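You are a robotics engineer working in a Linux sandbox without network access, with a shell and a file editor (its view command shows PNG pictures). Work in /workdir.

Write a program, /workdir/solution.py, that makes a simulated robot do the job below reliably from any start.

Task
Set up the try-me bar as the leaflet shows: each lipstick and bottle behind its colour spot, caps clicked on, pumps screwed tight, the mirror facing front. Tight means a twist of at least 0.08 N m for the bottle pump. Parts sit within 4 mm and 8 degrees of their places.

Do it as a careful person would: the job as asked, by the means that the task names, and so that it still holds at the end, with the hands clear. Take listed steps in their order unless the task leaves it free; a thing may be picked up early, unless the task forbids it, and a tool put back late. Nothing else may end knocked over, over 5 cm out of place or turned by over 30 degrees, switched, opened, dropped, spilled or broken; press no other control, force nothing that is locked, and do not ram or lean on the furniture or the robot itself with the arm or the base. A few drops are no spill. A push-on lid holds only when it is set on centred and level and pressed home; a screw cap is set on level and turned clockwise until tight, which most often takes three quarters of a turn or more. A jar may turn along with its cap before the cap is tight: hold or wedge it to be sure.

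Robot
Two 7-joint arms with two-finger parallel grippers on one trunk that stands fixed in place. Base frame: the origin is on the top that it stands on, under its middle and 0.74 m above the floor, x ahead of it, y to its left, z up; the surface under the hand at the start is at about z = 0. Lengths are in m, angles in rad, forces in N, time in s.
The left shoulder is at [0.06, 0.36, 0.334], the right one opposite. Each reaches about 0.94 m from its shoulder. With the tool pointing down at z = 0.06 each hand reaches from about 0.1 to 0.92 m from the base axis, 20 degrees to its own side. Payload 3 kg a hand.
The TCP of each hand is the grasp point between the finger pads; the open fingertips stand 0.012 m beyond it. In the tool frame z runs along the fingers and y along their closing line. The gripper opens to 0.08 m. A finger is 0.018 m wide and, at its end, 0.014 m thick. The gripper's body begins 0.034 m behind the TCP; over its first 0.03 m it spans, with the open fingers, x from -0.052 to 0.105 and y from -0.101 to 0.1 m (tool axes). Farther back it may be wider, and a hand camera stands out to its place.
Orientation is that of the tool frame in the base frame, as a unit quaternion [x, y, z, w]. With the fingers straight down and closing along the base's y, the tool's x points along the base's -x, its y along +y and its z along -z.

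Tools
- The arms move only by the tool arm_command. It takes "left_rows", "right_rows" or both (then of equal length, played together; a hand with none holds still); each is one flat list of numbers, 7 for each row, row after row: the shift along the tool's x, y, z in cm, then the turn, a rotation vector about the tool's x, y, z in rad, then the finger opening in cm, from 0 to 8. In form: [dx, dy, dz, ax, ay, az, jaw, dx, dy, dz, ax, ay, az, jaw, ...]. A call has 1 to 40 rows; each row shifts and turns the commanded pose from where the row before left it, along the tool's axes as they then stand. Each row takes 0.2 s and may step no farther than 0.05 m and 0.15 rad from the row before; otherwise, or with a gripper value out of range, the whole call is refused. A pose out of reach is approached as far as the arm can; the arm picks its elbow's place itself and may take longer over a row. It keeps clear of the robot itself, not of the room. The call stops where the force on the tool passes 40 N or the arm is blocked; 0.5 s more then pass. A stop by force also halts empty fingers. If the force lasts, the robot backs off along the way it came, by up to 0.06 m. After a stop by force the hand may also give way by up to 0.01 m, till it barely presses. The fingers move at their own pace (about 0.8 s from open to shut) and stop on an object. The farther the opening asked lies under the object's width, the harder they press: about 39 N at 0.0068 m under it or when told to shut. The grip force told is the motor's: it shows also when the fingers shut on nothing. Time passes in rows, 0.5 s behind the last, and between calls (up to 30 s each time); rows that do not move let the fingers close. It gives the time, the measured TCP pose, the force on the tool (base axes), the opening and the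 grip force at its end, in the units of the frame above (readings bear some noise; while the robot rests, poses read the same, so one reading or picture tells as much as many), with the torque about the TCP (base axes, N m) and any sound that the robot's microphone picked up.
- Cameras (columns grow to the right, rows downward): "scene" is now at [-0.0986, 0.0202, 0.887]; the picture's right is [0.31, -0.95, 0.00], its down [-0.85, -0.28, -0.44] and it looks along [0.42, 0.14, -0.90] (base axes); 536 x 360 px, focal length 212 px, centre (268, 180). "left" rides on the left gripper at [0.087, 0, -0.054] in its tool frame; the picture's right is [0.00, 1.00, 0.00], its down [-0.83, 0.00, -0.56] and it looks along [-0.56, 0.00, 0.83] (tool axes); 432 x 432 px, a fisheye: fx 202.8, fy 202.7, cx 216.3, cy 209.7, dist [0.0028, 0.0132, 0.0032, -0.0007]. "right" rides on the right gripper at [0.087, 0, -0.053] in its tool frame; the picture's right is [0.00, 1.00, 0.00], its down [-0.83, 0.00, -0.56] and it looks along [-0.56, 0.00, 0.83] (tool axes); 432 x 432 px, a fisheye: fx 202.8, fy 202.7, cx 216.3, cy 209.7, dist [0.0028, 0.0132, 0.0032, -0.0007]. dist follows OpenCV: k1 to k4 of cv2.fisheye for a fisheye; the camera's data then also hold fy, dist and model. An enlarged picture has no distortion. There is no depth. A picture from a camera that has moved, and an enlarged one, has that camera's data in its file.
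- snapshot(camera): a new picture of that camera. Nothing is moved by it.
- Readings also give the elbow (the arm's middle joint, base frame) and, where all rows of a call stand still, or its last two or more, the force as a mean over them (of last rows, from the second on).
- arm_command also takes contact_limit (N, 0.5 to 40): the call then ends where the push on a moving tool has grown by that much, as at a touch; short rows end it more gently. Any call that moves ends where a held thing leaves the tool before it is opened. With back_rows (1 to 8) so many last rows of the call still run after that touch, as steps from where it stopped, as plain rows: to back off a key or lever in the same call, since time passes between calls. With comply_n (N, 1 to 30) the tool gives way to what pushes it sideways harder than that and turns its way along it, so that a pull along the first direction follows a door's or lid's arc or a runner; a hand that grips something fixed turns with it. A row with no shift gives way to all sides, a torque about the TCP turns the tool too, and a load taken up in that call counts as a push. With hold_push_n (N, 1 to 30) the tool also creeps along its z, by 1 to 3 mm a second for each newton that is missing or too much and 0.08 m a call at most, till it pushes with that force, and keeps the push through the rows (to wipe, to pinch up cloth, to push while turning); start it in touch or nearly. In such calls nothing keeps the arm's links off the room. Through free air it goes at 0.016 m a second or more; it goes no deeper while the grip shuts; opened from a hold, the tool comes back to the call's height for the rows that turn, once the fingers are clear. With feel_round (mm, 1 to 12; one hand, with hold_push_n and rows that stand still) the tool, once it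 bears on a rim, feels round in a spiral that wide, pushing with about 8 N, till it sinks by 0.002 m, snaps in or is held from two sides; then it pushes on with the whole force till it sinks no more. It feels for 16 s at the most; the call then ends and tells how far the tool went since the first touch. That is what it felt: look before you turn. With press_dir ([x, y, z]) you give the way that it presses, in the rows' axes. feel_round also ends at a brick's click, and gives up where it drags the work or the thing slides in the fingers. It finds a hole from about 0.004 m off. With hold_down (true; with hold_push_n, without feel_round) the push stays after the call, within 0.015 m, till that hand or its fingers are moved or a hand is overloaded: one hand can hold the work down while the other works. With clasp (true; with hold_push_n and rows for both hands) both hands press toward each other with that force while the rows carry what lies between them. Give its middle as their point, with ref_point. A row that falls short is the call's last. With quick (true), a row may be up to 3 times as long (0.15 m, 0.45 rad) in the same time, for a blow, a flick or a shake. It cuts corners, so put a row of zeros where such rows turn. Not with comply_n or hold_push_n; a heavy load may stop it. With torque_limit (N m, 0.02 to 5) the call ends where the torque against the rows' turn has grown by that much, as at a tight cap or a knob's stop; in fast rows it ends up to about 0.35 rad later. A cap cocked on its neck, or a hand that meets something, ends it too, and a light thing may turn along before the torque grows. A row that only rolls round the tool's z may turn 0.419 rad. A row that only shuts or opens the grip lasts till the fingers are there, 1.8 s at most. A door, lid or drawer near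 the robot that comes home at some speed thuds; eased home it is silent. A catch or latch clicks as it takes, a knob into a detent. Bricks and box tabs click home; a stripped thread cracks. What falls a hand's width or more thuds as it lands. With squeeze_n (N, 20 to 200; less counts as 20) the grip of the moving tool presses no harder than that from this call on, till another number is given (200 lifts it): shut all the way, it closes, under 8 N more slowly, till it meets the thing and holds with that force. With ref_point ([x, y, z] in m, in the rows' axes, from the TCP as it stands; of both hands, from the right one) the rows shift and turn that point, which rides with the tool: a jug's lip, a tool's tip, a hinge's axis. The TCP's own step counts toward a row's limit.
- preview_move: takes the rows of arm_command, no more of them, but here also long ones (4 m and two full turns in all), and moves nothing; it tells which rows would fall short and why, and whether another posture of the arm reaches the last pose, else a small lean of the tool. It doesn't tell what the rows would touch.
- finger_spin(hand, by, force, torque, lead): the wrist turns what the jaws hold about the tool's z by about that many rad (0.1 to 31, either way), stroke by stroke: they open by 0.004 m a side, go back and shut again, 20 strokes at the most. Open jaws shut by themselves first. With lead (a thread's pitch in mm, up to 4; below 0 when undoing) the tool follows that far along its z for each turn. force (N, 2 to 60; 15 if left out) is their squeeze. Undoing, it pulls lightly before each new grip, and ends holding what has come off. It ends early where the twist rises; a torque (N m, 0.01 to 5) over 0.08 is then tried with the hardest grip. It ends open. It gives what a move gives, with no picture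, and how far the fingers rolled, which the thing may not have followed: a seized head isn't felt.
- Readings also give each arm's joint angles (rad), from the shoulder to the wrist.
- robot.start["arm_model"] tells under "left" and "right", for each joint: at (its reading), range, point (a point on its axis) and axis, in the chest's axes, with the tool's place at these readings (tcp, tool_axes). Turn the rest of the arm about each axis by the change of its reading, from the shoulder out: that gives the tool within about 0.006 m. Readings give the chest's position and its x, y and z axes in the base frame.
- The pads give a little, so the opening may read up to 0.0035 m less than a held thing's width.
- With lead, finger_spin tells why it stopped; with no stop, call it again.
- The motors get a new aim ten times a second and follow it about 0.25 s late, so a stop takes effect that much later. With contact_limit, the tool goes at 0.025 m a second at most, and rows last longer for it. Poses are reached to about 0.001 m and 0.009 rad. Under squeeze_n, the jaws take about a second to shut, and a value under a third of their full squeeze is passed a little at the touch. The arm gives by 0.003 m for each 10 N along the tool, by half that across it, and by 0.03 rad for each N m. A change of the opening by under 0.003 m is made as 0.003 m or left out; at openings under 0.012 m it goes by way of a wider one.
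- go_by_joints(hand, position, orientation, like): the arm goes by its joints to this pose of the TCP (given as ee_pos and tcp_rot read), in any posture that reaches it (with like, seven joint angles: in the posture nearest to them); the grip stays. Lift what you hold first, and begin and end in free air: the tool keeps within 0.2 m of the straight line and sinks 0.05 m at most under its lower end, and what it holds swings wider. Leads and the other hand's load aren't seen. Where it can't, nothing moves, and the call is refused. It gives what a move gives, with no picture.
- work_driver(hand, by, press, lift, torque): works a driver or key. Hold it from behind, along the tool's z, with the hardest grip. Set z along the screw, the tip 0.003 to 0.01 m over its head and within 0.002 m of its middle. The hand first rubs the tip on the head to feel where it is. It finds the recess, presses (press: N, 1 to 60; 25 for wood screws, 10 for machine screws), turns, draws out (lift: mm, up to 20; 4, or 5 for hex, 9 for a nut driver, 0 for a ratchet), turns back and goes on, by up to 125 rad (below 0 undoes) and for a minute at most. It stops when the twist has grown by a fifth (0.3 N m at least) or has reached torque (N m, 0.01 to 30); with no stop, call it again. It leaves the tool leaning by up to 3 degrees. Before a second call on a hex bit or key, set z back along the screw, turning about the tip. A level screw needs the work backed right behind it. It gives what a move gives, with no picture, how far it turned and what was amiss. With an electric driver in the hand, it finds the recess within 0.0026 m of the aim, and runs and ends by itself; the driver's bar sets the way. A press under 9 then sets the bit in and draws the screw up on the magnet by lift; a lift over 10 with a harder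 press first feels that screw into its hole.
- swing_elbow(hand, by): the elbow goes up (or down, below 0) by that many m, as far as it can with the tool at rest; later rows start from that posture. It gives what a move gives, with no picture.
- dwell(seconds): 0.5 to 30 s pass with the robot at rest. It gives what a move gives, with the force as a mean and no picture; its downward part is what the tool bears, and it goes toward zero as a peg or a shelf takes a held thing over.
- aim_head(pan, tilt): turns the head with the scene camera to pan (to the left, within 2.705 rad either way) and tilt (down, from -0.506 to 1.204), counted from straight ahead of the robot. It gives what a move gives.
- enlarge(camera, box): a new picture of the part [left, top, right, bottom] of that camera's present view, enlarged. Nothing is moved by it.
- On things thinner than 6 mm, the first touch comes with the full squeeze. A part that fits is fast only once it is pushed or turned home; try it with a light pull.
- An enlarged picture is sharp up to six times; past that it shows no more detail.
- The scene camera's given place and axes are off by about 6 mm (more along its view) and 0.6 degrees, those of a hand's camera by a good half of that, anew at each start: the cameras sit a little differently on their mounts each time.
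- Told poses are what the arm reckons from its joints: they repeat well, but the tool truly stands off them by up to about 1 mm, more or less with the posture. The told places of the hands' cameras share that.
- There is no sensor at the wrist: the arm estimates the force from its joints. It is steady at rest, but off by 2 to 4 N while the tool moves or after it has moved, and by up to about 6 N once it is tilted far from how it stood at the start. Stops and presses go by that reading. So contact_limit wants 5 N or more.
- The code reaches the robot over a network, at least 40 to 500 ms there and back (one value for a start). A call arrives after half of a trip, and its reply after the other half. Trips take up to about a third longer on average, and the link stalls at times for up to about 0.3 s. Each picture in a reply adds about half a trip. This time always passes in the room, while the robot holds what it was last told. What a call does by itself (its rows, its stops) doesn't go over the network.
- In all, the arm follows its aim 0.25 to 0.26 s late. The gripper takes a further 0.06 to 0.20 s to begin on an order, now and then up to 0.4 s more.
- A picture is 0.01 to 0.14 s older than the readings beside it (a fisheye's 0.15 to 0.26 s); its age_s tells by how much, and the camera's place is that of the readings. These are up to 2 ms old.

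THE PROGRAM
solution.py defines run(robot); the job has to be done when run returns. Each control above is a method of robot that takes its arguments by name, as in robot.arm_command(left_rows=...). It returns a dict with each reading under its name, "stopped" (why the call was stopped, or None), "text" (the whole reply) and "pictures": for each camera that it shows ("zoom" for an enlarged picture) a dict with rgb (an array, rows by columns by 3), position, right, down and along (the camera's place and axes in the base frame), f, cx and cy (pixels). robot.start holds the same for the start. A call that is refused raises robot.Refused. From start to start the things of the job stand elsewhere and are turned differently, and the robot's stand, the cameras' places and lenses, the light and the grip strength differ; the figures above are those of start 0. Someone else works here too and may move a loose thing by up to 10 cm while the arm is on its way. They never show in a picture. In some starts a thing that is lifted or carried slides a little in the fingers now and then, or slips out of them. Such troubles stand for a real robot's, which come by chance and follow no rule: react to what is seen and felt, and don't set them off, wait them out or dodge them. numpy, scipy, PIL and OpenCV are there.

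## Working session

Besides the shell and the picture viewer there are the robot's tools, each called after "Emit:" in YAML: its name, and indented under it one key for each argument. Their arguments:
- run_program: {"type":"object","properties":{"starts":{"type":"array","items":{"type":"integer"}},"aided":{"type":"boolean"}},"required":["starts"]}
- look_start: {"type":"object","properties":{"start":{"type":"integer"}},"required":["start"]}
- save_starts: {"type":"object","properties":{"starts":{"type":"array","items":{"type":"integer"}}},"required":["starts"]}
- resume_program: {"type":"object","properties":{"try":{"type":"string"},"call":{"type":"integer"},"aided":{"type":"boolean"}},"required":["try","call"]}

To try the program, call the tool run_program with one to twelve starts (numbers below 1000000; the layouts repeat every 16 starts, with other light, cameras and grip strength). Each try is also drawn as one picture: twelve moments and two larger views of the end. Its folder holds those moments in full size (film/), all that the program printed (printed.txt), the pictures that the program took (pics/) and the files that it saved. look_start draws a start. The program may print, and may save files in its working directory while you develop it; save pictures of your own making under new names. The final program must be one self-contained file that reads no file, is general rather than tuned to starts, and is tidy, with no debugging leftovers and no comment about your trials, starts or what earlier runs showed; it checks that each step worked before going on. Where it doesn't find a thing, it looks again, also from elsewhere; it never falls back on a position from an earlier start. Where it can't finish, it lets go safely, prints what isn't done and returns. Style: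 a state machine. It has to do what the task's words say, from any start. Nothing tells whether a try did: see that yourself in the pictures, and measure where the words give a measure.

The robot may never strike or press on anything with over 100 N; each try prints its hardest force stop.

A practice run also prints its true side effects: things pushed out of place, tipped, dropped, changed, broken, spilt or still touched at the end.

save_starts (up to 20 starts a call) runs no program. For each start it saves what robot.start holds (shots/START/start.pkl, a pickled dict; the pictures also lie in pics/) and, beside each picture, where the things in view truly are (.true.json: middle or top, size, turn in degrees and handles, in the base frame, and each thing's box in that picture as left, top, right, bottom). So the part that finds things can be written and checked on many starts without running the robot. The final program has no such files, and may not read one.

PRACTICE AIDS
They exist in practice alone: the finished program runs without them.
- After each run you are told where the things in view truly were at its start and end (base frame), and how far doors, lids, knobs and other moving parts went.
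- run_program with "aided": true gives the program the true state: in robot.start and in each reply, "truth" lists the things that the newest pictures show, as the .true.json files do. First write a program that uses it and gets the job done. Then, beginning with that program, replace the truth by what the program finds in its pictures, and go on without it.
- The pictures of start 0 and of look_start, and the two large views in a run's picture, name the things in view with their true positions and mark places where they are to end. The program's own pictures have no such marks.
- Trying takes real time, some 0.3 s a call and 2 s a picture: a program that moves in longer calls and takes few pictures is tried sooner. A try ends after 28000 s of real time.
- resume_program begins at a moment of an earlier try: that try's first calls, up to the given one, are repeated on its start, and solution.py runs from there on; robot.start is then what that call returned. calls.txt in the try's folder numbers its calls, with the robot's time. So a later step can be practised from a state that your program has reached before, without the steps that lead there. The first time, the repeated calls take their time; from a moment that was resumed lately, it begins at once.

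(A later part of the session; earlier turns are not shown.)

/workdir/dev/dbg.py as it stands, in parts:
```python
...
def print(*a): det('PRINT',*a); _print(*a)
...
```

Emit:
run_program:
  starts: [32,33,34,35,36,37,38,39,40,41,42,43]
  aided: true

```text
start 32: the program ran to its end; ended at 2857 s after 1368 calls; force stops 0; side effects: none; picture: runs/024_start32/film.png
truly, at the start (base frame, m): try-me bar middle [0.369, 0.036, 0.016], turned -95.0 degrees; ruby tester lipstick middle [0.454, 0.269, 0.035], turned -114.0 degrees; coral tester lipstick middle [0.334, 0.216, 0.035], turned -17.0 degrees; petal tester lipstick middle [0.386, 0.258, 0.035], turned -124.0 degrees; plum tester lipstick middle [0.253, 0.235, 0.035], turned -99.0 degrees; buff tester bottle middle [0.543, -0.147, 0.037], turned -104.0 degrees; pecan tester bottle middle [0.319, -0.178, 0.037], turned 139.0 degrees; tester mirror middle [0.416, 0.469, 0.067], turned -95.0 degrees; swab pot middle [0.607, -0.157, 0.039], turned 51.0 degrees; lipstick cap middle [0.215, 0.055, 0.021], turned 85.0 degrees; bottle pump middle [0.185, -0.155, 0.052], turned -52.0 degrees; bottle pump middle [0.224, -0.206, 0.052], turned -52.0 degrees; try-me bar leaflet middle [0.589, 0.127, 0.133], turned -90.0 degrees; mirror rest middle [0.413, 0.469, 0.011], turned -95.0 degrees; broad security case middle [0.445, -0.39, 0.038], turned -86.0 degrees
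truly, at the end (base frame, m): try-me bar middle [0.369, 0.036, 0.016], turned -95.0 degrees; ruby tester lipstick middle [0.35, 0.137, 0.051], turned -95.0 degrees; coral tester lipstick middle [0.345, 0.072, 0.051], turned 85.0 degrees; petal tester lipstick middle [0.339, 0.006, 0.051], turned -5.0 degrees; plum tester lipstick middle [0.332, -0.06, 0.051], turned 85.0 degrees; buff tester bottle middle [0.418, 0.144, 0.047], turned -95.0 degrees; pecan tester bottle middle [0.413, 0.079, 0.047], turned -95.0 degrees; tester mirror middle [0.418, -0.004, 0.073], turned -95.0 degrees; swab pot middle [0.539, -0.205, 0.018], turned 98.0 degrees; lipstick cap middle [0.35, 0.137, 0.073], turned 167.0 degrees; lipstick cap middle [0.339, 0.006, 0.073], turned -133.0 degrees; lipstick cap middle [0.332, -0.06, 0.073], turned 69.0 degrees; lipstick cap middle [0.345, 0.072, 0.073], turned -44.0 degrees; bottle pump middle [0.413, 0.079, 0.074], turned -109.0 degrees; bottle pump middle [0.418, 0.144, 0.074], turned 175.0 degrees; shipping label middle [0.22, 0.69, 0.075], turned -90.0 degrees
DROP swab pot row 8 swa.pot[ 539. -198.   18.]/90
carry: lost
inspect: the swab pot is not where it was put
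DROP pump row 10 swa.pot[ 539. -205.   18.]/90 bot.pum[221. -76.  14.]/93
carry: lost
examine: the cap is not in sight
choose: the swab pot is not in sight, or not in reach
choose: the swab pot is not in sight, or not in reach
choose: the swab pot is not in sight, or not in reach
carry: the left hand has lost what it held
Not done: pump of the buff bottle, pump of the pecan bottle, swab pot

start 33: the program ran to its end; ended at 1722 s after 853 calls; force stops 0; side effects: none; picture: runs/024_start33/film.png
truly, at the start (base frame, m): try-me bar middle [0.366, 0.098, 0.016], turned -84.0 degrees; ruby tester lipstick middle [0.382, 0.364, 0.035], turned -84.0 degrees; coral tester lipstick middle [0.286, 0.307, 0.035], turned -119.0 degrees; petal tester lipstick middle [0.391, 0.299, 0.035], turned -73.0 degrees; plum tester lipstick middle [0.259, 0.361, 0.035], turned -73.0 degrees; buff tester bottle middle [0.354, -0.248, 0.037], turned -114.0 degrees; pecan tester bottle middle [0.389, -0.18, 0.037], turned -83.0 degrees; tester mirror middle [0.315, 0.497, 0.067], turned -121.0 degrees; swab pot middle [0.514, -0.15, 0.039], turned 26.0 degrees; lipstick cap middle [0.182, 0.128, 0.021], turned 80.0 degrees; lipstick cap middle [0.204, 0.047, 0.021], turned 81.0 degrees; lipstick cap middle [0.245, 0.03, 0.021], turned 93.0 degrees; lipstick cap middle [0.185, -0.014, 0.021], turned 86.0 degrees; bottle pump middle [0.203, -0.122, 0.052], turned -71.0 degrees; bottle pump middle [0.224, -0.182, 0.052], turned -71.0 degrees; broad security case middle [0.445, -0.34, 0.038], turned -86.0 degrees
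truly, at the end (base frame, m): try-me bar middle [0.366, 0.098, 0.016], turned -84.0 degrees; ruby tester lipstick middle [0.328, 0.194, 0.051], turned -84.0 degrees; coral tester lipstick middle [0.334, 0.128, 0.051], turned 96.0 degrees; petal tester lipstick middle [0.342, 0.063, 0.051], turned 6.0 degrees; plum tester lipstick middle [0.35, -0.004, 0.051], turned -84.0 degrees; buff tester bottle middle [0.393, 0.214, 0.047], turned 6.0 degrees; pecan tester bottle middle [0.401, 0.147, 0.047], turned -84.0 degrees; tester mirror middle [0.259, 0.584, 0.003], turned 180.0 degrees; swab pot middle [0.418, -0.009, 0.051], turned -12.0 degrees; lipstick cap middle [0.328, 0.194, 0.073], turned -98.0 degrees; lipstick cap middle [0.35, -0.004, 0.073], turned -122.0 degrees; lipstick cap middle [0.342, 0.063, 0.073], turned 97.0 degrees; lipstick cap middle [0.334, 0.128, 0.073], turned -41.0 degrees; bottle pump middle [0.401, 0.147, 0.074], turned 170.0 degrees; bottle pump middle [0.393, 0.214, 0.074], turned 51.0 degrees; shipping label middle [0.22, 0.74, 0.075], turned -90.0 degrees
carry: the left hand has lost what it held
choose: the mirror is not in sight, or not in reach
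choose: the mirror is not in sight, or not in reach
choose: the mirror is not in sight, or not in reach
Not done: pump of the buff bottle, pump of the pecan bottle, mirror

start 34: the program ran to its end; ended at 2289 s after 991 calls; force stops 0; side effects: none; picture: runs/024_start34/film.png
truly, at the start (base frame, m): try-me bar middle [0.367, 0.031, 0.016], turned -92.0 degrees; ruby tester lipstick middle [0.367, 0.223, 0.035], turned -55.0 degrees; coral tester lipstick middle [0.257, 0.253, 0.035], turned 59.0 degrees; petal tester lipstick middle [0.428, 0.292, 0.035], turned -92.0 degrees; plum tester lipstick middle [0.28, 0.316, 0.035], turned 85.0 degrees; buff tester bottle middle [0.431, -0.309, 0.037], turned -75.0 degrees; pecan tester bottle middle [0.386, -0.162, 0.037], turned -82.0 degrees; tester mirror middle [0.446, 0.419, 0.067], turned -121.0 degrees; swab pot middle [0.508, -0.233, 0.039], turned 117.0 degrees; lipstick cap middle [0.161, -0.02, 0.021], turned -48.0 degrees; bottle pump middle [0.279, -0.209, 0.052], turned -114.0 degrees; bottle pump middle [0.253, -0.267, 0.052], turned -114.0 degrees; mirror rest middle [0.443, 0.421, 0.011], turned -121.0 degrees; try-me bar leaflet middle [0.586, 0.115, 0.133], turned -85.0 degrees; broad security case middle [0.445, -0.39, 0.038], turned -86.0 degrees
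truly, at the end (base frame, m): try-me bar middle [0.367, 0.031, 0.016], turned -92.0 degrees; ruby tester lipstick middle [0.342, 0.131, 0.051], turned 178.0 degrees; coral tester lipstick middle [0.34, 0.066, 0.051], turned -92.0 degrees; petal tester lipstick middle [0.338, -0.001, 0.051], turned -92.0 degrees; plum tester lipstick middle [0.335, -0.066, 0.051], turned -92.0 degrees; buff tester bottle middle [0.411, 0.142, 0.047], turned -92.0 degrees; pecan tester bottle middle [0.408, 0.076, 0.047], turned 88.0 degrees; tester mirror middle [0.419, -0.007, 0.073], turned -92.0 degrees; swab pot middle [0.402, -0.082, 0.051], turned 115.0 degrees; lipstick cap middle [0.338, -0.001, 0.073], turned 141.0 degrees; lipstick cap middle [0.342, 0.131, 0.073], turned -64.0 degrees; lipstick cap middle [0.34, 0.066, 0.073], turned 143.0 degrees; lipstick cap middle [0.335, -0.066, 0.073], turned 142.0 degrees; bottle pump middle [0.411, 0.142, 0.074], turned 57.0 degrees; bottle pump middle [0.408, 0.076, 0.074], turned -2.0 degrees
DROP pump row 4 bot.pum[ 325. -125.   27.]/118
carry: lost
DROP ruby lipstick row 2 
carry: lost
DROP cap row 5 lip.cap[235.  60.  11.]/90
carry: lost
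DROP cap row 5 
carry: lost
Not done: pump of the buff bottle, pump of the pecan bottle

start 35: the program ran to its end; ended at 3176 s after 1583 calls; force stops 0; side effects: pressed on wally- with the arm or base; picture: runs/024_start35/film.png
truly, at the start (base frame, m): try-me bar middle [0.35, 0.051, 0.016], turned -87.0 degrees; ruby tester lipstick middle [0.242, 0.251, 0.035], turned -95.0 degrees; coral tester lipstick middle [0.2, 0.199, 0.035], turned -167.0 degrees; petal tester lipstick middle [0.291, 0.26, 0.035], turned 40.0 degrees; plum tester lipstick middle [0.274, 0.346, 0.035], turned -51.0 degrees; buff tester bottle middle [0.35, -0.312, 0.037], turned -110.0 degrees; pecan tester bottle middle [0.359, -0.145, 0.037], turned -80.0 degrees; tester mirror middle [0.392, 0.463, 0.067], turned -94.0 degrees; swab pot middle [0.545, -0.166, 0.039], turned 125.0 degrees; lipstick cap middle [0.143, 0.128, 0.021], turned 42.0 degrees; lipstick cap middle [0.216, 0.109, 0.021], turned 92.0 degrees; lipstick cap middle [0.183, 0.039, 0.021], turned 67.0 degrees; lipstick cap middle [0.203, -0.005, 0.021], turned 87.0 degrees; bottle pump middle [0.274, -0.15, 0.052], turned -87.0 degrees; bottle pump middle [0.278, -0.214, 0.052], turned -87.0 degrees; mirror rest middle [0.389, 0.463, 0.011], turned -94.0 degrees
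truly, at the end (base frame, m): try-me bar middle [0.35, 0.051, 0.016], turned -87.0 degrees; ruby tester lipstick middle [0.318, 0.148, 0.051], turned -177.0 degrees; coral tester lipstick middle [0.32, 0.083, 0.051], turned -177.0 degrees; petal tester lipstick middle [0.323, 0.016, 0.051], turned -177.0 degrees; plum tester lipstick middle [0.326, -0.05, 0.051], turned 93.0 degrees; buff tester bottle middle [0.385, 0.165, 0.047], turned -87.0 degrees; pecan tester bottle middle [0.387, 0.098, 0.047], turned 93.0 degrees; tester mirror middle [0.427, 0.278, 0.003], turned -177.0 degrees; swab pot middle [0.395, -0.06, 0.051], turned 67.0 degrees; lipstick cap middle [0.318, 0.148, 0.073], turned -89.0 degrees; lipstick cap middle [0.323, 0.016, 0.073], turned 77.0 degrees; lipstick cap middle [0.32, 0.083, 0.073], turned -128.0 degrees; lipstick cap middle [0.326, -0.05, 0.073], turned -26.0 degrees; bottle pump middle [0.385, 0.165, 0.074], turned 156.0 degrees; bottle pump middle [0.387, 0.098, 0.074], turned 152.0 degrees; shipping label middle [0.17, 0.69, 0.075], turned -90.0 degrees
DROP mirror row 6 tes.mir[427. 278.   3.]/90
carry: lost
choose: the mirror is not in sight, or not in reach
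examine: the pump is not in sight
choose: the mirror is not in sight, or not in reach
choose: the mirror is not in sight, or not in reach
DROP ruby lipstick row 5 tes.mir[427. 278.   3.]/90
carry: lost
DROP coral lipstick row 6 tes.mir[427. 278.   3.]/90
carry: lost
seat: the ruby lipstick does not go down into its place
carry: the right hand has lost what it held
reach: the cap is not where it should be
carry: the right arm did not get there (stopped in row 16 (right hand): the arm was blocked (hand on something outside); the commanded pose is now the measured one)
carry: the right arm did not get there (stopped in row 4 (right hand): the arm was blocked (hand on something outside); the commanded pose is now the measured one)
carry: the right arm did not get there (stopped in row 16 (right hand): the arm was blocked (hand on something outside); the commanded pose is now the measured one)
carry: the right arm did not get there (stopped in row 4 (right hand): the arm was blocked (hand on something outside); the commanded pose is now the measured one)
seat: the right arm did not get there (stopped in row 2 (right hand): the arm was blocked (forearm on something outside); the commanded pose is now the measured one)
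seat: the right arm did not get there (stopped in row 2 (right hand): the arm was blocked (forearm on something outside); the commanded pose is now the measured one)
carry: the right arm did not get there (stopped in row 33 (right hand): the arm was blocked (hand on something outside); the commanded pose is now the measured one)
carry: the right arm did not get there (stopped in row 4 (right hand): the arm was blocked (hand on something outside); the commanded pose is now the measured one)
carry: the right arm did not get there (stopped in row 4 (right hand): the arm was blocked; the commanded pose is now the measured one)
Not done: pump of the buff bottle, pump of the pecan bottle, mirror

start 36: the program ran to its end; ended at 3639 s after 1721 calls; force stops 1, the hardest at 40 N; side effects: none; picture: runs/024_start36/film.png
truly, at the start (base frame, m): try-me bar middle [0.35, -0.01, 0.016], turned -111.0 degrees; ruby tester lipstick middle [0.332, 0.275, 0.035], turned 94.0 degrees; coral tester lipstick middle [0.148, 0.077, 0.035], turned -130.0 degrees; petal tester lipstick middle [0.268, 0.183, 0.035], turned -60.0 degrees; plum tester lipstick middle [0.155, 0.145, 0.035], turned -63.0 degrees; buff tester bottle middle [0.321, -0.366, 0.037], turned -93.0 degrees; pecan tester bottle middle [0.439, -0.21, 0.037], turned -72.0 degrees; tester mirror middle [0.43, 0.274, 0.067], turned -81.0 degrees; swab pot middle [0.455, -0.301, 0.039], turned 84.0 degrees; lipstick cap middle [0.2, 0.14, 0.021], turned 97.0 degrees; lipstick cap middle [0.189, 0.018, 0.021], turned -136.0 degrees; lipstick cap middle [0.148, -0.045, 0.021], turned 97.0 degrees; lipstick cap middle [0.171, -0.098, 0.021], turned 178.0 degrees; bottle pump middle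 [0.285, -0.214, 0.052], turned -98.0 degrees; bottle pump middle [0.276, -0.278, 0.052], turned -98.0 degrees; mirror rest middle [0.427, 0.273, 0.011], turned -81.0 degrees
truly, at the end (base frame, m): try-me bar middle [0.35, -0.01, 0.016], turned -111.0 degrees; ruby tester lipstick middle [0.36, 0.092, 0.051], turned 69.0 degrees; coral tester lipstick middle [0.336, 0.031, 0.051], turned -21.0 degrees; petal tester lipstick middle [0.313, -0.031, 0.051], turned -111.0 degrees; plum tester lipstick middle [0.289, -0.092, 0.051], turned 159.0 degrees; buff tester bottle middle [0.429, 0.08, 0.047], turned -111.0 degrees; pecan tester bottle middle [0.404, 0.018, 0.047], turned 159.0 degrees; tester mirror middle [0.386, -0.063, 0.073], turned -111.0 degrees; swab pot middle [0.347, -0.129, 0.051], turned 34.0 degrees; lipstick cap middle [0.313, -0.031, 0.073], turned -11.0 degrees; lipstick cap middle [0.36, 0.092, 0.073], turned 62.0 degrees; lipstick cap middle [0.148, -0.045, 0.021], turned 97.0 degrees; lipstick cap middle [0.336, 0.031, 0.073], turned 10.0 degrees; bottle pump middle [0.429, 0.08, 0.074], turned 8.0 degrees; bottle pump middle [0.404, 0.018, 0.074], turned 39.0 degrees
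carry: the right hand has lost what it held
carry: the right hand has lost what it held
DROP mirror row 1 tes.mir[497. 306.  15.]/101
carry: lost
approach: the mirror is no longer where it was
DROP ruby lipstick row 2 rub.lip[352. 317.  10.]/90
carry: lost
inspect: the ruby lipstick is not where it should be
DROP plum lipstick row 10 plu.lip[210.  -3.  10.]/90
carry: lost
examine: the cap is not in sight
carry: the right hand has lost what it held
Not done: pump of the buff bottle, pump of the pecan bottle, cap of the plum lipstick

start 37: the simulator could not run this start; take another

start 38: the program ran to its end; ended at 2017 s after 1020 calls; force stops 0; side effects: none; picture: runs/024_start38/film.png
truly, at the start (base frame, m): try-me bar middle [0.382, 0.073, 0.016], turned -78.0 degrees; ruby tester lipstick middle [0.482, 0.341, 0.035], turned -90.0 degrees; coral tester lipstick middle [0.302, 0.306, 0.035], turned -103.0 degrees; petal tester lipstick middle [0.355, 0.327, 0.035], turned -107.0 degrees; plum tester lipstick middle [0.229, 0.253, 0.035], turned -43.0 degrees; buff tester bottle middle [0.438, -0.183, 0.037], turned -11.0 degrees; pecan tester bottle middle [0.437, -0.122, 0.037], turned -82.0 degrees; tester mirror middle [0.393, 0.485, 0.067], turned -57.0 degrees; swab pot middle [0.556, -0.183, 0.039], turned 88.0 degrees; lipstick cap middle [0.193, 0.102, 0.021], turned 28.0 degrees; lipstick cap middle [0.216, 0.177, 0.021], turned 35.0 degrees; lipstick cap middle [0.238, 0.028, 0.021], turned 73.0 degrees; lipstick cap middle [0.146, 0.08, 0.021], turned -89.0 degrees; bottle pump middle [0.357, -0.185, 0.052], turned -96.0 degrees; bottle pump middle [0.35, -0.248, 0.052], turned -96.0 degrees; try-me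 bar leaflet middle [0.642, 0.122, 0.133], turned -90.0 degrees
truly, at the end (base frame, m): try-me bar middle [0.382, 0.073, 0.016], turned -78.0 degrees; ruby tester lipstick middle [0.334, 0.165, 0.051], turned -78.0 degrees; coral tester lipstick middle [0.348, 0.1, 0.051], turned 102.0 degrees; petal tester lipstick middle [0.362, 0.035, 0.051], turned 102.0 degrees; plum tester lipstick middle [0.376, -0.029, 0.051], turned -168.0 degrees; buff tester bottle middle [0.398, 0.191, 0.047], turned 103.0 degrees; pecan tester bottle middle [0.412, 0.126, 0.047], turned -168.0 degrees; tester mirror middle [0.44, 0.048, 0.073], turned -78.0 degrees; swab pot middle [0.444, -0.028, 0.051], turned 86.0 degrees; lipstick cap middle [0.362, 0.035, 0.073], turned -36.0 degrees; lipstick cap middle [0.376, -0.029, 0.073], turned -90.0 degrees; lipstick cap middle [0.348, 0.1, 0.073], turned 164.0 degrees; lipstick cap middle [0.334, 0.165, 0.073], turned -154.0 degrees; bottle pump middle [0.412, 0.126, 0.074], turned 177.0 degrees; bottle pump middle [0.398, 0.191, 0.074], turned -3.0 degrees
DROP buff bottle row 10 
carry: lost
DROP cap row 1 lip.cap[260.  21.  11.]/90
carry: lost
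DROP cap row 5 lip.cap[264.  97.  11.]/90
carry: lost
Not done: pump of the buff bottle, pump of the pecan bottle

start 39: the program ran to its end; ended at 1763 s after 907 calls; force stops 0; side effects: none; picture: runs/024_start39/film.png
truly, at the start (base frame, m): try-me bar middle [0.36, -0.032, 0.016], turned -93.0 degrees; ruby tester lipstick middle [0.444, 0.254, 0.035], turned -82.0 degrees; coral tester lipstick middle [0.197, 0.046, 0.035], turned -88.0 degrees; petal tester lipstick middle [0.323, 0.151, 0.035], turned -119.0 degrees; plum tester lipstick middle [0.233, 0.241, 0.035], turned -39.0 degrees; buff tester bottle middle [0.41, -0.38, 0.037], turned -107.0 degrees; pecan tester bottle middle [0.415, -0.242, 0.037], turned -67.0 degrees; tester mirror middle [0.36, 0.324, 0.067], turned -113.0 degrees; swab pot middle [0.536, -0.282, 0.039], turned 107.0 degrees; lipstick cap middle [0.247, 0.054, 0.021], turned -89.0 degrees; lipstick cap middle [0.229, -0.031, 0.021], turned 72.0 degrees; lipstick cap middle [0.316, -0.223, 0.021], turned 68.0 degrees; bottle pump middle [0.332, -0.325, 0.052], turned -112.0 degrees; bottle pump middle [0.308, -0.384, 0.052], turned -112.0 degrees; try-me bar leaflet middle [0.582, -0.016, 0.133], turned -90.0 degrees; pump holder middle [0.32, -0.355, 0.028], turned -112.0 degrees
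truly, at the end (base frame, m): try-me bar middle [0.36, -0.032, 0.016], turned -93.0 degrees; ruby tester lipstick middle [0.338, 0.068, 0.051], turned -3.0 degrees; coral tester lipstick middle [0.334, 0.002, 0.051], turned 87.0 degrees; petal tester lipstick middle [0.331, -0.063, 0.051], turned 177.0 degrees; plum tester lipstick middle [0.327, -0.129, 0.051], turned 177.0 degrees; buff tester bottle middle [0.407, 0.077, 0.047], turned 177.0 degrees; pecan tester bottle middle [0.403, 0.011, 0.047], turned -93.0 degrees; tester mirror middle [0.408, -0.072, 0.073], turned -93.0 degrees; swab pot middle [0.394, -0.147, 0.051], turned 59.0 degrees; lipstick cap middle [0.338, 0.068, 0.073], turned 83.0 degrees; lipstick cap middle [0.331, -0.063, 0.073], turned 66.0 degrees; lipstick cap middle [0.327, -0.129, 0.073], turned 2.0 degrees; lipstick cap middle [0.334, 0.002, 0.073], turned -55.0 degrees; bottle pump middle [0.407, 0.077, 0.074], turned 147.0 degrees; bottle pump middle [0.403, 0.011, 0.074], turned -144.0 degrees
DROP pecan bottle row 1 
carry: lost
DROP pump row 10 bot.pum[ 337. -181.   46.]/93
carry: lost
DROP coral lipstick row 2 
carry: lost
DROP cap row 8 
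carry: lost
Not done: pump of the buff bottle, pump of the pecan bottle

start 40: the program ran to its end; ended at 2212 s after 1139 calls; force stops 0; side effects: none; picture: runs/024_start40/film.png
truly, at the start (base frame, m): try-me bar middle [0.391, 0.019, 0.016], turned -87.0 degrees; ruby tester lipstick middle [0.435, 0.333, 0.035], turned -43.0 degrees; coral tester lipstick middle [0.339, 0.219, 0.035], turned -108.0 degrees; petal tester lipstick middle [0.446, 0.216, 0.035], turned -60.0 degrees; plum tester lipstick middle [0.247, 0.215, 0.035], turned -66.0 degrees; buff tester bottle middle [0.407, -0.254, 0.037], turned -88.0 degrees; pecan tester bottle middle [0.41, -0.195, 0.037], turned -61.0 degrees; tester mirror middle [0.307, 0.444, 0.067], turned -68.0 degrees; swab pot middle [0.506, -0.217, 0.039], turned 93.0 degrees; lipstick cap middle [0.198, 0.107, 0.021], turned 113.0 degrees; lipstick cap middle [0.2, -0.005, 0.021], turned 118.0 degrees; lipstick cap middle [0.246, 0.064, 0.021], turned -1.0 degrees; lipstick cap middle [0.243, -0.132, 0.021], turned 121.0 degrees; bottle pump middle [0.283, -0.199, 0.052], turned -64.0 degrees; bottle pump middle [0.311, -0.257, 0.052], turned -64.0 degrees; try-me bar leaflet middle [0.606, 0.051, 0.133], turned -87.0 degrees
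truly, at the end (base frame, m): try-me bar middle [0.391, 0.019, 0.016], turned -87.0 degrees; ruby tester lipstick middle [0.357, 0.116, 0.051], turned 3.0 degrees; coral tester lipstick middle [0.361, 0.051, 0.051], turned -87.0 degrees; petal tester lipstick middle [0.364, -0.015, 0.051], turned -87.0 degrees; plum tester lipstick middle [0.369, -0.081, 0.051], turned -87.0 degrees; buff tester bottle middle [0.424, 0.134, 0.047], turned -86.0 degrees; pecan tester bottle middle [0.427, 0.068, 0.047], turned -87.0 degrees; tester mirror middle [0.445, -0.013, 0.073], turned -87.0 degrees; swab pot middle [0.438, -0.09, 0.051], turned 139.0 degrees; lipstick cap middle [0.364, -0.015, 0.073], turned 118.0 degrees; lipstick cap middle [0.369, -0.081, 0.073], turned 19.0 degrees; lipstick cap middle [0.357, 0.116, 0.073], turned 0.0 degrees; lipstick cap middle [0.361, 0.051, 0.073], turned -10.0 degrees; bottle pump middle [0.424, 0.134, 0.074], turned 169.0 degrees; bottle pump middle [0.427, 0.068, 0.074], turned 125.0 degrees
DROP pecan bottle row 6 
carry: lost
DROP swab pot row 1 swa.pot[ 555. -223.   18.]/90
carry: lost
DROP pump row 1 
carry: lost
DROP cap row 5 lip.cap[210. -32.  11.]/90
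carry: lost
seat: the plum lipstick is not where it was
seat: the plum lipstick is not where it was
Not done: pump of the buff bottle, pump of the pecan bottle

start 41: the simulator could not run this start; take another

start 42: the program ran to its end; ended at 2704 s after 1069 calls; force stops 0; side effects: none; picture: runs/024_start42/film.png
truly, at the start (base frame, m): try-me bar middle [0.357, 0.045, 0.016], turned -85.0 degrees; ruby tester lipstick middle [0.385, 0.309, 0.035], turned -37.0 degrees; coral tester lipstick middle [0.426, 0.303, 0.035], turned -175.0 degrees; petal tester lipstick middle [0.31, 0.247, 0.035], turned -80.0 degrees; plum tester lipstick middle [0.224, 0.338, 0.035], turned -109.0 degrees; buff tester bottle middle [0.437, -0.307, 0.037], turned -79.0 degrees; pecan tester bottle middle [0.431, -0.215, 0.037], turned -91.0 degrees; tester mirror middle [0.347, 0.471, 0.067], turned -74.0 degrees; swab pot middle [0.522, -0.199, 0.039], turned 108.0 degrees; lipstick cap middle [0.181, 0.102, 0.021], turned 80.0 degrees; lipstick cap middle [0.197, -0.036, 0.021], turned -32.0 degrees; lipstick cap middle [0.255, -0.146, 0.021], turned 86.0 degrees; bottle pump middle [0.342, -0.188, 0.052], turned -112.0 degrees; bottle pump middle [0.318, -0.247, 0.052], turned -112.0 degrees; try-me bar leaflet middle [0.57, 0.078, 0.133], turned -86.0 degrees; broad security case middle [0.445, -0.39, 0.038], turned -86.0 degrees
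truly, at the end (base frame, m): try-me bar middle [0.357, 0.045, 0.016], turned -85.0 degrees; ruby tester lipstick middle [0.43, 0.264, 0.01], turned -115.0 degrees; coral tester lipstick middle [0.327, 0.076, 0.051], turned -175.0 degrees; petal tester lipstick middle [0.286, 0.233, 0.01], turned -86.0 degrees; plum tester lipstick middle [0.338, -0.055, 0.051], turned 95.0 degrees; buff tester bottle middle [0.387, 0.16, 0.047], turned -85.0 degrees; pecan tester bottle middle [0.392, 0.095, 0.047], turned 95.0 degrees; tester mirror middle [0.327, 0.309, 0.003], turned -60.0 degrees; swab pot middle [0.406, -0.063, 0.051], turned 83.0 degrees; lipstick cap middle [0.181, 0.102, 0.021], turned 80.0 degrees; lipstick cap middle [0.338, -0.055, 0.073], turned -163.0 degrees; lipstick cap middle [0.327, 0.076, 0.073], turned -63.0 degrees; lipstick cap middle [0.255, -0.146, 0.021], turned 86.0 degrees; bottle pump middle [0.392, 0.095, 0.074], turned -175.0 degrees; bottle pump middle [0.387, 0.16, 0.074], turned 140.0 degrees; shipping label middle [0.22, 0.69, 0.075], turned -90.0 degrees
DROP mirror row 6 rub.lip[430. 264.  10.]/90 pet.lip[288. 222.  10.]/90 tes.mir[328. 309.   3.]/90
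carry: lost
reach: the hand met something beside the petal lipstick
choose: the mirror is not in sight, or not in reach
choose: the mirror is not in sight, or not in reach
choose: the mirror is not in sight, or not in reach
DROP plum lipstick row 2 rub.lip[430. 264.  10.]/90 pet.lip[286. 233.  10.]/90 tes.mir[327. 309.   3.]/90
carry: lost
choose: the ruby lipstick is not in sight, or not in reach
choose: the ruby lipstick is not in sight, or not in reach
choose: the ruby lipstick is not in sight, or not in reach
Not done: pump of the buff bottle, pump of the pecan bottle, mirror, ruby lipstick, petal lipstick, cap of the ruby lipstick, cap of the petal lipstick

start 43: the simulator could not run this start; take another
```

```bash
cd /workdir; ls runs/024_start37 runs/024_start41 2>&1 | head; cat > dev/falls.py <<'EOF'
import sys,re,glob
f=lambda s:re.sub(r'\s+',' ',s).replace('[ ','[').replace(' ]',']').replace('. ',' ').replace('.]',']')
for run in sorted(glob.glob(f'/workdir/runs/{sys.argv[1]}/detail.txt')):
    print('#'+run.split('/')[-2]); last=''
    for l in open(run):
        if l.startswith('==') and ('FALLEN' in l or '->aside' in l): print(' ',f(l[3:]).replace('cost ','c').replace('FALLEN ','F'))
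        elif 'round#' in l: print('     ',f(re.sub(r'axis.*','',l)))
        elif 'UNREACH' in l: print('     ',f(l))
        elif 'PRINT' in l and 'carry: lost' not in l and l!=last: print('   ',f(l[6:])[:110]); last=l
EOF
python3 dev/falls.py "024_start3[2356]"
```

```text
runs/024_start37:
pics
printed.txt
solution.py

runs/024_start41:
pics
printed.txt
solution.py
#024_start32
  t=216.9 swab pot->aside right c17.3 h51 tilt-12 w36 at [609 -158] cpu 4.1 
    DROP swab pot row 8 swa.pot[539 -198 18]/90 
       round#48+4 swab pot lead [575 -189 10] like 0.63 at [539.6 -197.4 18.2] lean 90 
  t=396.3 swab pot->roll right c8.3 h29 tilt-23 w36 at [501 -203] cpu 0.6 F90 lean 0/0 to [505 -233 19] 
       round#54+4 swab pot lead [543 -227 18] like 0.68 at [542.2 -217.4 18.1] lean 90 
  t=449.8 swab pot->roll right c3.3 h29 tilt7 w36 at [503 -223] cpu 6.6 F90 lean 0/0 to [507 -253 18] 
       round#60+4 swab pot lead [546 -247 18] like 0.62 at [544.5 -240.4 18.2] lean 90 
  t=513.5 swab pot->roll right c5.3 h29 tilt7 w36 at [505 -246] cpu 0.7 F90 lean 0/0 to [501 -216 18] 
       round#66+4 swab pot lead [540 -210 18] like 0.57 at [541.7 -219.2 18.6] lean 91 
  t=576.0 swab pot->roll right c3.2 h29 tilt6 w36 at [503 -225] cpu 6.2 F91 lean 0/0 to [507 -255 20] 
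       round#72+4 swab pot lead [546 -248 18] like 0.66 at [544.4 -240.4 18.3] lean 91 
  t=639.7 swab pot->roll right c5.3 h29 tilt7 w36 at [505 -246] cpu 0.6 F91 lean 0/0 to [501 -216 19] 
       round#78+4 swab pot lead [540 -210 18] like 0.66 at [542.4 -224.1 18.3] lean 91 
  t=700.1 swab pot->roll right c4.5 h29 tilt-8 w36 at [503 -230] cpu 6.0 F91 lean 0/0 to [499 -200 19] 
       round#84+4 swab pot lead [538 -194 18] like 0.47 at [539.5 -207.2 18.8] lean 89 
  t=764.7 swab pot->roll right c4.4 h30 tilt7 w36 at [500 -212] cpu 6.4 F89 lean 0/0 to [504 -242 18] 
       round#90+4 swab pot lead [543 -236 18] like 0.65 at [542.3 -229.9 18.3] lean 91 
  t=848.5 swab pot->roll right c3.4 h29 tilt-8 w36 at [503 -235] cpu 6.7 F91 lean 0/0 to [499 -206 19] 
       round#96+4 swab pot lead [538 -200 18] like 0.63 at [539.7 -210.4 18.2] lean 91 
  t=922.6 swab pot->roll right c3.5 h29 tilt-8 w36 at [501 -216] cpu 6.6 F91 lean 0/0 to [505 -246 19] 
       round#102+4 swab pot lead [543 -240 18] like 0.26 at [540.7 -231.4 20.5] lean 98 
    inspect: the swab pot is not where it was put 
       round#119+4 swab pot lead [575 -224 16] like 0.66 at [543 -226 18.1] lean 90 
  t=1116.3 swab pot->roll right c4.4 h29 tilt-8 w36 at [504 -231] cpu 6.7 F90 lean 0/0 to [500 -202 18] 
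       round#125+4 swab pot lead [538 -196 18] like 0.56 at [539.7 -205.4 18.6] lean 89 
    DROP pump row 10 swa.pot[539 -205 18]/90 bot.pum[221 -76 14]/93 
       round#158+4 pump lead [230 -69 22] like 0.60 at [221.2 -75.4 13.4] lean 93 
       round#162+4 cap lead [255 -19 4] like 0.35 at [247.9 -27.9 20.4] lean 0 
       round#166+4 cap lead [300 75 82] like 0.04 at [270.5 67.6 84.5] lean 137 
       round#170+4 cap lead [275 -84 52] like 0.08 at [255.6 -44.6 45] lean 60 
       round#174+4 cap lead [250 -30 20] like 0.34 at [247.8 -28 20.4] lean 0 
    examine: the cap is not in sight 
  t=1681.1 pump->bed left c81.5 h12 tilt-74 w25 at [224 -72] cpu 4.6 F93 lean 19/16 to [548 552 13] 
       round#195+4 pump lead [548 548 12] like 0.54 at [545.1 548.8 14.1] lean 94 
  t=1779.1 pump->pump of the pecan bottle left c34.3 h12 tilt-50 w25 at [545 553] cpu 0.8 F94 lean 44/50 to [413 79 72] 
       UNREACHABLE left [0.36 -1.02 1.98] rows 21 
  t=1797.0 pump->pump of the pecan bottle left c34.7 h12 tilt-42 w25 at [545 553] cpu 0.8 F94 lean 52/42 to [413 79 72] 
    choose: the swab pot is not in sight, or not in reach 
    carry: the left hand has lost what it held 
    Not done: pump of the buff bottle, pump of the pecan bottle, swab pot 
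#024_start33
  t=213.3 buff bottle->aside right c17.2 h54 tilt36 w36 at [353 -248] cpu 1.7 
    carry: the left hand has lost what it held 
       round#80+3 mirror lead [285 540 22] like 0.73 at [258.8 585 4] lean 90 
    choose: the mirror is not in sight, or not in reach 
       UNREACHABLE right [0.54 1.12 1.34] rows 21 
       UNREACHABLE right [0.7 1.18 -2.49] rows 11 
       UNREACHABLE right [0.54 1.12 -1.8] rows 17 
       UNREACHABLE right [0.66 1.26 -0.99] rows 10 
       UNREACHABLE right [0.46 0.89 -1.57] rows 21 
       UNREACHABLE right [0.75 1.3 1.39] rows 11 
  t=1284.2 plum lipstick->aside left c18.1 h41 tilt36 w20 at [260 361] cpu 6.2 
    Not done: pump of the buff bottle, pump of the pecan bottle, mirror 
#024_start35
    DROP mirror row 6 tes.mir[427 278 3]/90 
       round#75+4 mirror lead [420 330 4] like 0.69 at [427.2 277.9 3.5] lean 90 
    choose: the mirror is not in sight, or not in reach 
       round#92+4 pump lead [370 85 82] like 0.16 at [390.2 107.2 93.5] lean 44 
       round#96+4 pump lead [335 5 4] like 0.00 
       round#100+4 pump lead [387 97 73] like 0.23 at [375.5 94.6 74.3] lean 16 
    examine: the pump is not in sight 
    choose: the mirror is not in sight, or not in reach 
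       UNREACHABLE right [0.41 0.86 -1.6] rows 18 
       UNREACHABLE right [0.74 1.28 0.21] rows 10 
       UNREACHABLE right [0.41 0.86 -1.6] rows 17 
       UNREACHABLE right [0.74 1.28 -1.36] rows 10 
       UNREACHABLE right [0.41 0.86 -1.6] rows 22 
       UNREACHABLE right [0.74 1.28 1.78] rows 12 
    DROP ruby lipstick row 5 tes.mir[427 278 3]/90 
    DROP coral lipstick row 6 tes.mir[427 278 3]/90 
       UNREACHABLE right [0.55 1.17 -1.91] rows 24 
       UNREACHABLE right [0.66 1.24 2.29] rows 13 
    seat: the ruby lipstick does not go down into its place 
  t=1772.6 plum lipstick->aside left c18.3 h41 tilt36 w20 at [274 345] cpu 0.9 
    carry: the right hand has lost what it held 
       round#221+4 cap lead [210 -4 16] like 0.55 at [220.1 8.3 11] lean 91 
  t=2064.2 cap->roll left c10.5 h20 tilt-35 w20 at [204 -5] cpu 1.7 F91 lean 0/0 to [224 -28 11] 
       round#227+4 cap lead [239 -14 10] like 0.50 at [233.1 -8.2 8.8] lean 92 
  t=2116.9 cap->bed right c69.5 h16 tilt74 w20 at [217 -21] cpu 21.9 F92 lean 14/16 to [538 -226 10] 
       round#235+4 cap lead [528 -244 10] like 0.57 at [528 -244 9.1] lean 94 
  t=2231.8 cap->bed right c61.3 h32 tilt74 w20 at [538 -226] cpu 22.6 F94 lean 12/16 to [546 -254 10] 
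    reach: the cap is not where it should be 
       round#254+4 cap lead [505 -309 22] like 0.59 at [511.5 -327.8 11.4] lean 93 
  t=2404.4 cap->bed right c98.0 h16 tilt42 w20 at [506 -308] cpu 21.5 F93 lean 45/48 to [528 -264 10] 
    carry: the right arm did not get there (stopped in row 16 (right hand): the arm was blocked (hand on something
    carry: the right arm did not get there (stopped in row 4 (right hand): the arm was blocked (hand on something 
       round#262+4 cap lead [512 -327 11] like 0.51 at [509 -328.7 11] lean 92 
  t=2510.6 cap->bed right c126.0 h16 tilt42 w20 at [503 -309] cpu 22.2 F92 lean 46/48 to [528 -264 10] 
    carry: the right arm did not get there (stopped in row 16 (right hand): the arm was blocked (hand on something
    carry: the right arm did not get there (stopped in row 4 (right hand): the arm was blocked (hand on something 
       round#270+4 cap lead [510 -328 11] like 0.53 at [510 -327.9 10.6] lean 90 
  t=2610.4 cap->roll right c4.5 h20 tilt4 w20 at [503 -309] cpu 2.8 F90 lean 0/0 to [532 -299 11] 
       round#276+4 cap lead [538 -318 10] like 0.48 at [539.4 -318.4 10.5] lean 90 
  t=2668.0 cap->aside right c41.4 h32 tilt58 w20 at [533 -299] cpu 7.2 F90 lean 32/58 to [528 -244 0] 
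    seat: the right arm did not get there (stopped in row 2 (right hand): the arm was blocked (forearm on somethin
       round#286+4 cap lead [538 -317 10] like 0.52 at [527.8 -322 10.8] lean 91 
  t=2758.5 cap->aside right c53.5 h32 tilt58 w20 at [521 -303] cpu 6.8 F91 lean 33/58 to [528 -244 0] 
    carry: the right arm did not get there (stopped in row 33 (right hand): the arm was blocked (hand on something
    carry: the right arm did not get there (stopped in row 4 (right hand): the arm was blocked (hand on something 
    carry: the right arm did not get there (stopped in row 4 (right hand): the arm was blocked; the commanded pose
       round#294+4 cap lead [527 -322 10] like 0.53 at [524.9 -322.4 10.7] lean 91 
  t=2852.7 cap->aside right c67.7 h32 tilt58 w20 at [518 -303] cpu 6.5 F91 lean 33/58 to [528 -244 0] 
    Not done: pump of the buff bottle, pump of the pecan bottle, mirror 
#024_start36
    carry: the right hand has lost what it held 
       round#41+4 pecan bottle lead [445 -214 34] like 0.43 at [465.3 -207.5 18.2] lean 90 
  t=330.0 pecan bottle->roll right c11.0 h31 tilt-77 w36 at [431 -218] cpu 0.7 F90 lean 0/0 to [418 -178 18] 
       round#47+4 pecan bottle lead [453 -167 18] like 0.48 at [464.4 -204.7 18.3] lean 90 
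  t=421.9 pecan bottle->roll right c8.9 h31 tilt-77 w36 at [430 -216] cpu 0.4 F90 lean 0/0 to [417 -176 18] 
       round#53+4 pecan bottle lead [451 -164 18] like 0.48 at [463.8 -201.5 18.3] lean 90 
  t=509.7 pecan bottle->roll right c8.9 h31 tilt-78 w36 at [429 -213] cpu 0.5 F90 lean 0/0 to [417 -173 18] 
       round#59+4 pecan bottle lead [451 -161 18] like 0.47 at [463.1 -198.7 18.2] lean 90 
  t=601.3 pecan bottle->roll right c6.8 h31 tilt-78 w36 at [429 -210] cpu 0.4 F90 lean 0/0 to [416 -170 18] 
       round#65+4 pecan bottle lead [450 -158 18] like 0.53 at [462.9 -196.8 18.2] lean 90 
  t=691.1 pecan bottle->roll right c6.8 h31 tilt-78 w36 at [428 -208] cpu 0.4 F90 lean 0/0 to [415 -168 18] 
       round#71+4 pecan bottle lead [449 -157 18] like 0.51 at [462.1 -194 18.1] lean 90 
  t=778.5 pecan bottle->bed left c81.7 h46 tilt-90 w36 at [428 -205] cpu 2.8 F90 lean 0/0 to [496 555 18] 
       round#79+4 pecan bottle lead [477 524 18] like 0.48 at [479.4 525 18.1] lean 90 
  t=880.1 pecan bottle->aside left c30.7 h46 tilt58 w36 at [497 557] cpu 1.2 F90 lean 32/58 to [478 524 0] 
       UNREACHABLE left [0.49 -0.78 1.2] rows 23 
       UNREACHABLE left [0.67 -1.24 -2.3] rows 13 
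       UNREACHABLE left [0.49 -0.78 1.2] rows 17 
       UNREACHABLE left [0.67 -1.24 0.84] rows 10 
       UNREACHABLE left [0.49 -0.78 1.2] rows 17 
       UNREACHABLE left [0.67 -1.24 2.41] rows 10 
       round#133+4 swab pot lead [380 -144 82] like 0.85 at [371.5 -142.5 70.6] lean 0 
  t=1410.9 swab pot->aside right c6.5 h51 tilt-0 w36 at [372 -142] cpu 2.6 F0 lean 0/0 to [540 -332 0] 
    DROP mirror row 1 tes.mir[497 306 15]/101 
       round#166+4 mirror lead [450 285 28] like 0.61 at [496.9 304.6 15.1] lean 100 
  t=1711.8 mirror->bed left c71.9 h34 tilt74 w70 at [437 291] cpu 10.4 F100 lean 7/16 to [478 586 3] 
       round#174+4 mirror lead [477 524 3] like 0.70 at [479.1 524.4 3.2] lean 90 
  t=1816.1 mirror->rest left c38.0 h98 tilt-42 w70 at [480 586] cpu 0.7 F90 lean 48/42 to [427 272 4] 
    approach: the mirror is no longer where it was 
    DROP ruby lipstick row 2 rub.lip[352 317 10]/90 
       round#226+3 ruby lipstick lead [365 340 10] like 0.71 at [352.4 316.1 10] lean 90 
  t=2272.0 ruby lipstick->aside left c44.1 h31 tilt58 w20 at [338 284] cpu 1.5 F90 lean 32/58 to [478 524 0] 
    inspect: the ruby lipstick is not where it should be 
       round#247+4 ruby lipstick lead [475 535 4] like 0.68 at [478.9 561.5 10.1] lean 89 
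  t=2461.9 ruby lipstick->aside left c34.1 h31 tilt58 w20 at [478 526] cpu 1.4 F89 lean 31/58 to [478 524 0] 
    DROP plum lipstick row 10 plu.lip[210 -3 10]/90 
       round#278+4 plum lipstick lead [220 -9 10] like 0.60 at [209.9 -3.6 10.5] lean 89 
       round#282+4 cap lead [225 110 70] like 0.05 at [233.5 63.2 80.5] lean 49 
       round#286+4 cap lead [200 35 4] like 0.33 at [199.2 26.3 20.5] lean 0 
       round#290+4 cap lead [188 17 20] like 0.30 at [199.2 26.4 20.5] lean 0 
    examine: the cap is not in sight 
  t=2934.3 plum lipstick->bed left c68.3 h31 tilt74 w20 at [239 -24] cpu 4.3 F89 lean 17/16 to [509 506 10] 
       round#310+4 plum lipstick lead [478 524 9] like 0.70 at [477.9 524.1 9.7] lean 90 
  t=3013.1 plum lipstick->aside left c37.5 h31 tilt58 w20 at [509 507] cpu 1.2 F90 lean 32/58 to [478 524 0] 
    carry: the right hand has lost what it held 
       round#353+4 cap lead [270 210 16] like 0.56 at [256.1 201.9 11] lean 92 
  t=3434.7 cap->aside right c43.4 h32 tilt58 w20 at [269 217] cpu 5.1 F92 lean 34/58 to [548 -448 0] 
  t=3628.1 cap->cap of the coral lipstick left c8.2 h32 tilt-0 w20 at [336 30] cpu 0.0 F0 lean 0/0 to [336 30 52] 
    Not done: pump of the buff bottle, pump of the pecan bottle, cap of the plum lipstick 
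```

```bash
cd /workdir; python3 dev/falls.py "024_start3[489]" | grep -v "round#.*like 0.[4-9]"; python3 dev/falls.py "024_start4*" | grep -v "round#.*like 0.[4-9]"; cat runs/024_start{37,41,43}/printed.txt | cut -c1-150; ls runs/024_start{37,41,43}/pics | wc -l;  grep -h PREVIEW runs/024_start{33,35,36}/detail.txt | cut -c1-200 | awk 'NR%3==1'; grep -n "40 N\|force on" runs/024_start36/detail.txt | cut -c1-300
```

```text
#024_start34
  t=252.7 swab pot->aside right c14.6 h51 tilt-0 w36 at [509 -233] cpu 4.8 
    DROP pump row 4 bot.pum[325 -125 27]/118 
  t=572.3 pump->bed left c60.0 h12 tilt-74 w25 at [324 -129] cpu 4.8 F118 lean 12/16 to [548 552 13] 
  t=682.7 pump->pump of the buff bottle left c27.8 h12 tilt-50 w25 at [542 554] cpu 1.2 F93 lean 43/50 to [411 142 72] 
       UNREACHABLE left [0.45 -0.68 1.43] rows 22 
       UNREACHABLE left [0.66 -1.27 -1.5] rows 12 
       UNREACHABLE left [0.45 -0.68 1.43] rows 17 
       UNREACHABLE left [0.66 -1.27 1.64] rows 10 
       UNREACHABLE right [0.4 0.82 -1.64] rows 17 
       UNREACHABLE right [0.71 1.26 -0.61] rows 10 
       UNREACHABLE right [0.4 0.82 -1.64] rows 24 
       UNREACHABLE right [0.71 1.26 2.53] rows 13 
    DROP ruby lipstick row 2 
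       UNREACHABLE right [0.49 1.06 -1.89] rows 17 
       UNREACHABLE right [0.6 1.28 -1.08] rows 10 
       UNREACHABLE right [0.49 1.06 -1.89] rows 23 
       UNREACHABLE right [0.69 1.24 2.1] rows 12 
    DROP cap row 5 lip.cap[235 60 11]/90 
  t=1885.5 cap->cap of the petal lipstick right c54.8 h16 tilt-50 w20 at [251 47] cpu 8.2 F93 lean 43/50 to [338 -0 52] 
       UNREACHABLE right [0.38 1.27 -2.1] rows 22 
  t=1922.3 cap->cap of the ruby lipstick right c56.5 h16 tilt-50 w20 at [251 47] cpu 7.9 F93 lean 43/50 to [343 132 52] 
       UNREACHABLE right [0.55 1.34 -2.43] rows 22 
  t=1922.3 cap->cap of the ruby lipstick right c73.6 h32 tilt-58 w20 at [251 47] cpu 7.3 F93 lean 35/58 to [343 132 52] 
    DROP cap row 5 
    Not done: pump of the buff bottle, pump of the pecan bottle 
#024_start38
    DROP buff bottle row 10 
  t=386.4 buff bottle->aside left c8.8 h54 tilt-0 w36 at [419 -11] cpu 1.2 F0 lean 0/0 to [548 548 0] 
    DROP cap row 1 lip.cap[260 21 11]/90 
  t=1234.2 cap->bed left c61.8 h32 tilt74 w20 at [241 28] cpu 15.7 F92 lean 14/16 to [558 566 10] 
  t=1329.2 cap->aside left c39.4 h32 tilt58 w20 at [559 565] cpu 6.5 F92 lean 34/58 to [438 334 0] 
    DROP cap row 5 lip.cap[264 97 11]/90 
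  t=1638.7 cap->bed left c66.5 h16 tilt-90 w20 at [243 97] cpu 20.3 F91 lean 1/0 to [558 566 10] 
  t=1749.0 cap->aside left c36.4 h32 tilt58 w20 at [557 565] cpu 6.4 F91 lean 33/58 to [438 334 0] 
    Not done: pump of the buff bottle, pump of the pecan bottle 
#024_start39
    DROP pecan bottle row 1 
       UNREACHABLE left [0.52 -0.74 1.47] rows 24 
       UNREACHABLE left [0.74 -1.25 -2.28] rows 13 
    DROP pump row 10 bot.pum[337 -181 46]/93 
  t=681.4 pump->pump of the pecan bottle right c35.1 h12 tilt-50 w25 at [333 -179] cpu 0.7 F93 lean 43/50 to [403 10 72] 
    DROP coral lipstick row 2 
  t=1236.8 cap->aside left c18.6 h32 tilt-0 w20 at [247 53] cpu 2.4 
    DROP cap row 8 
  t=1358.9 petal lipstick->aside left c22.4 h41 tilt24 w20 at [323 150] cpu 2.7 
    Not done: pump of the buff bottle, pump of the pecan bottle 
#024_start40
    DROP pecan bottle row 6 
  t=356.9 swab pot->aside right c16.0 h51 tilt-0 w36 at [507 -215] cpu 4.9 
    DROP swab pot row 1 swa.pot[555 -223 18]/90 
  t=519.9 swab pot->roll right c18.2 h29 tilt-52 w36 at [517 -216] cpu 1.1 F90 lean 0/0 to [513 -245 18] 
  t=575.9 swab pot->roll right c11.4 h29 tilt-7 w36 at [514 -235] cpu 0.8 F90 lean 0/0 to [510 -265 19] 
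  t=632.6 swab pot->roll right c5.3 h29 tilt-7 w36 at [510 -259] cpu 0.9 F91 lean 0/0 to [506 -289 19] 
  t=689.8 swab pot->bed right c65.6 h48 tilt74 w36 at [507 -280] cpu 5.4 F96 lean 10/16 to [528 -240 18] 
       round#89+4 swab pot lead [548 -274 18] like 0.39 at [544.5 -274.4 20.4] lean 98 
  t=778.9 swab pot->bed left c63.6 h28 tilt74 w36 at [523 -242] cpu 6.2 F98 lean 8/16 to [554 528 18] 
  t=882.7 swab pot->aside left c30.9 h48 tilt58 w36 at [554 528] cpu 2.0 F90 lean 32/58 to [520 548 0] 
    DROP pump row 1 
    DROP cap row 5 lip.cap[210 -32 11]/90 
  t=1867.4 cap->cap of the plum lipstick right c64.8 h16 tilt58 w20 at [230 -28] cpu 9.4 F92 lean 34/58 to [369 -79 52] 
    seat: the plum lipstick is not where it was 
  t=1985.2 cap->cap of the plum lipstick right c65.3 h16 tilt-58 w20 at [233 -28] cpu 8.7 F92 lean 34/58 to [369 -79 52] 
    Not done: pump of the buff bottle, pump of the pecan bottle 
#024_start42
    DROP mirror row 6 rub.lip[430 264 10]/90 pet.lip[288 222 10]/90 tes.mir[328 309 3]/90 
  t=965.2 petal lipstick->roll right c5.8 h18 tilt-1 w20 at [323 230] cpu 5.3 F90 lean 0/0 to [317 252 10] 
  t=1037.4 petal lipstick->roll right c5.9 h18 tilt-2 w20 at [323 226] cpu 5.3 F90 lean 0/0 to [318 248 10] 
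  t=1105.8 petal lipstick->roll right c8.0 h18 tilt-3 w20 at [324 224] cpu 5.1 F90 lean 0/0 to [319 246 10] 
  t=1178.5 petal lipstick->roll right c6.9 h18 tilt10 w20 at [324 224] cpu 5.4 F90 lean 0/0 to [320 247 10] 
  t=1257.1 petal lipstick->bed left c68.4 h31 tilt74 w20 at [322 235] cpu 6.5 F90 lean 16/16 to [577 530 10] 
    reach: the hand met something beside the petal lipstick 
    choose: the mirror is not in sight, or not in reach 
       UNREACHABLE right [0.41 0.83 -1.52] rows 20 
       UNREACHABLE right [0.72 1.34 0.65] rows 11 
  t=1859.6 plum lipstick->aside left c14.8 h41 tilt48 w20 at [225 337] cpu 12.4 
    DROP plum lipstick row 2 rub.lip[430 264 10]/90 pet.lip[286 233 10]/90 tes.mir[327 309 3]/90 
  t=2013.6 plum lipstick->aside left c98.6 h41 tilt48 w20 at [225 336] cpu 10.8 
    choose: the ruby lipstick is not in sight, or not in reach 
    Not done: pump of the buff bottle, pump of the pecan bottle, mirror, ruby lipstick, petal lipstick, cap of the
DROP pecan bottle row 8 pec.bot[ 449. -115.   18.]/90
carry: lost
269
  PREVIEW right hand would fall short: row 5, 6, 7, 8, 9, 10, 11, 12, 13, 14, 15 (row 5: the arm would meet the other arm; short by 0.034 m and 0.192 rad; another posture of the arm reaches the last p
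  PREVIEW right hand would fall short: row 4, 5, 6, 7, 8, 9, 10 (row 4: the arm would meet the other arm; short by 0.072 m and 0.052 rad; another posture of the arm reaches the last pose)
  PREVIEW right hand would fall short: row 9 (row 9: the arm would meet the other arm; short by 0.08 m and 0.0 rad; another posture of the arm reaches the last pose)
  PREVIEW right hand would fall short: row 4, 5, 6, 7, 8, 9, 10 (row 4: the arm would meet the other arm; short by 0.105 m and 0.105 rad; another posture of the arm reaches the last pose)
  PREVIEW right hand would fall short: row 7, 8, 9, 10, 11 (row 7: the arm would meet the other arm; short by 0.01 m and 0.14 rad; another posture of the arm reaches the last pose)
  PREVIEW left hand would fall short: row 7, 8, 9, 10, 11, 12, 13 (row 7: the arm would meet the other arm; short by 0.034 m and 0.384 rad; another posture of the arm reaches the last pose)
  PREVIEW left hand would fall short: row 4, 5, 6, 7, 8, 9, 10, 11, 12 (row 4: the arm would meet the other arm; short by 0.031 m and 0.157 rad; another posture of the arm reaches the last pose)
245:    t=1846.8 l {'contact': 6} p=[477.  487.7  14.5] F=[-2.3, -2.8, -0.4] o=79.9/0.1 stopped in row 23 (left hand): the force on the tool passed its limit at 40 N (the readings are from after the stop); the commanded pose is now the measured one 
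```

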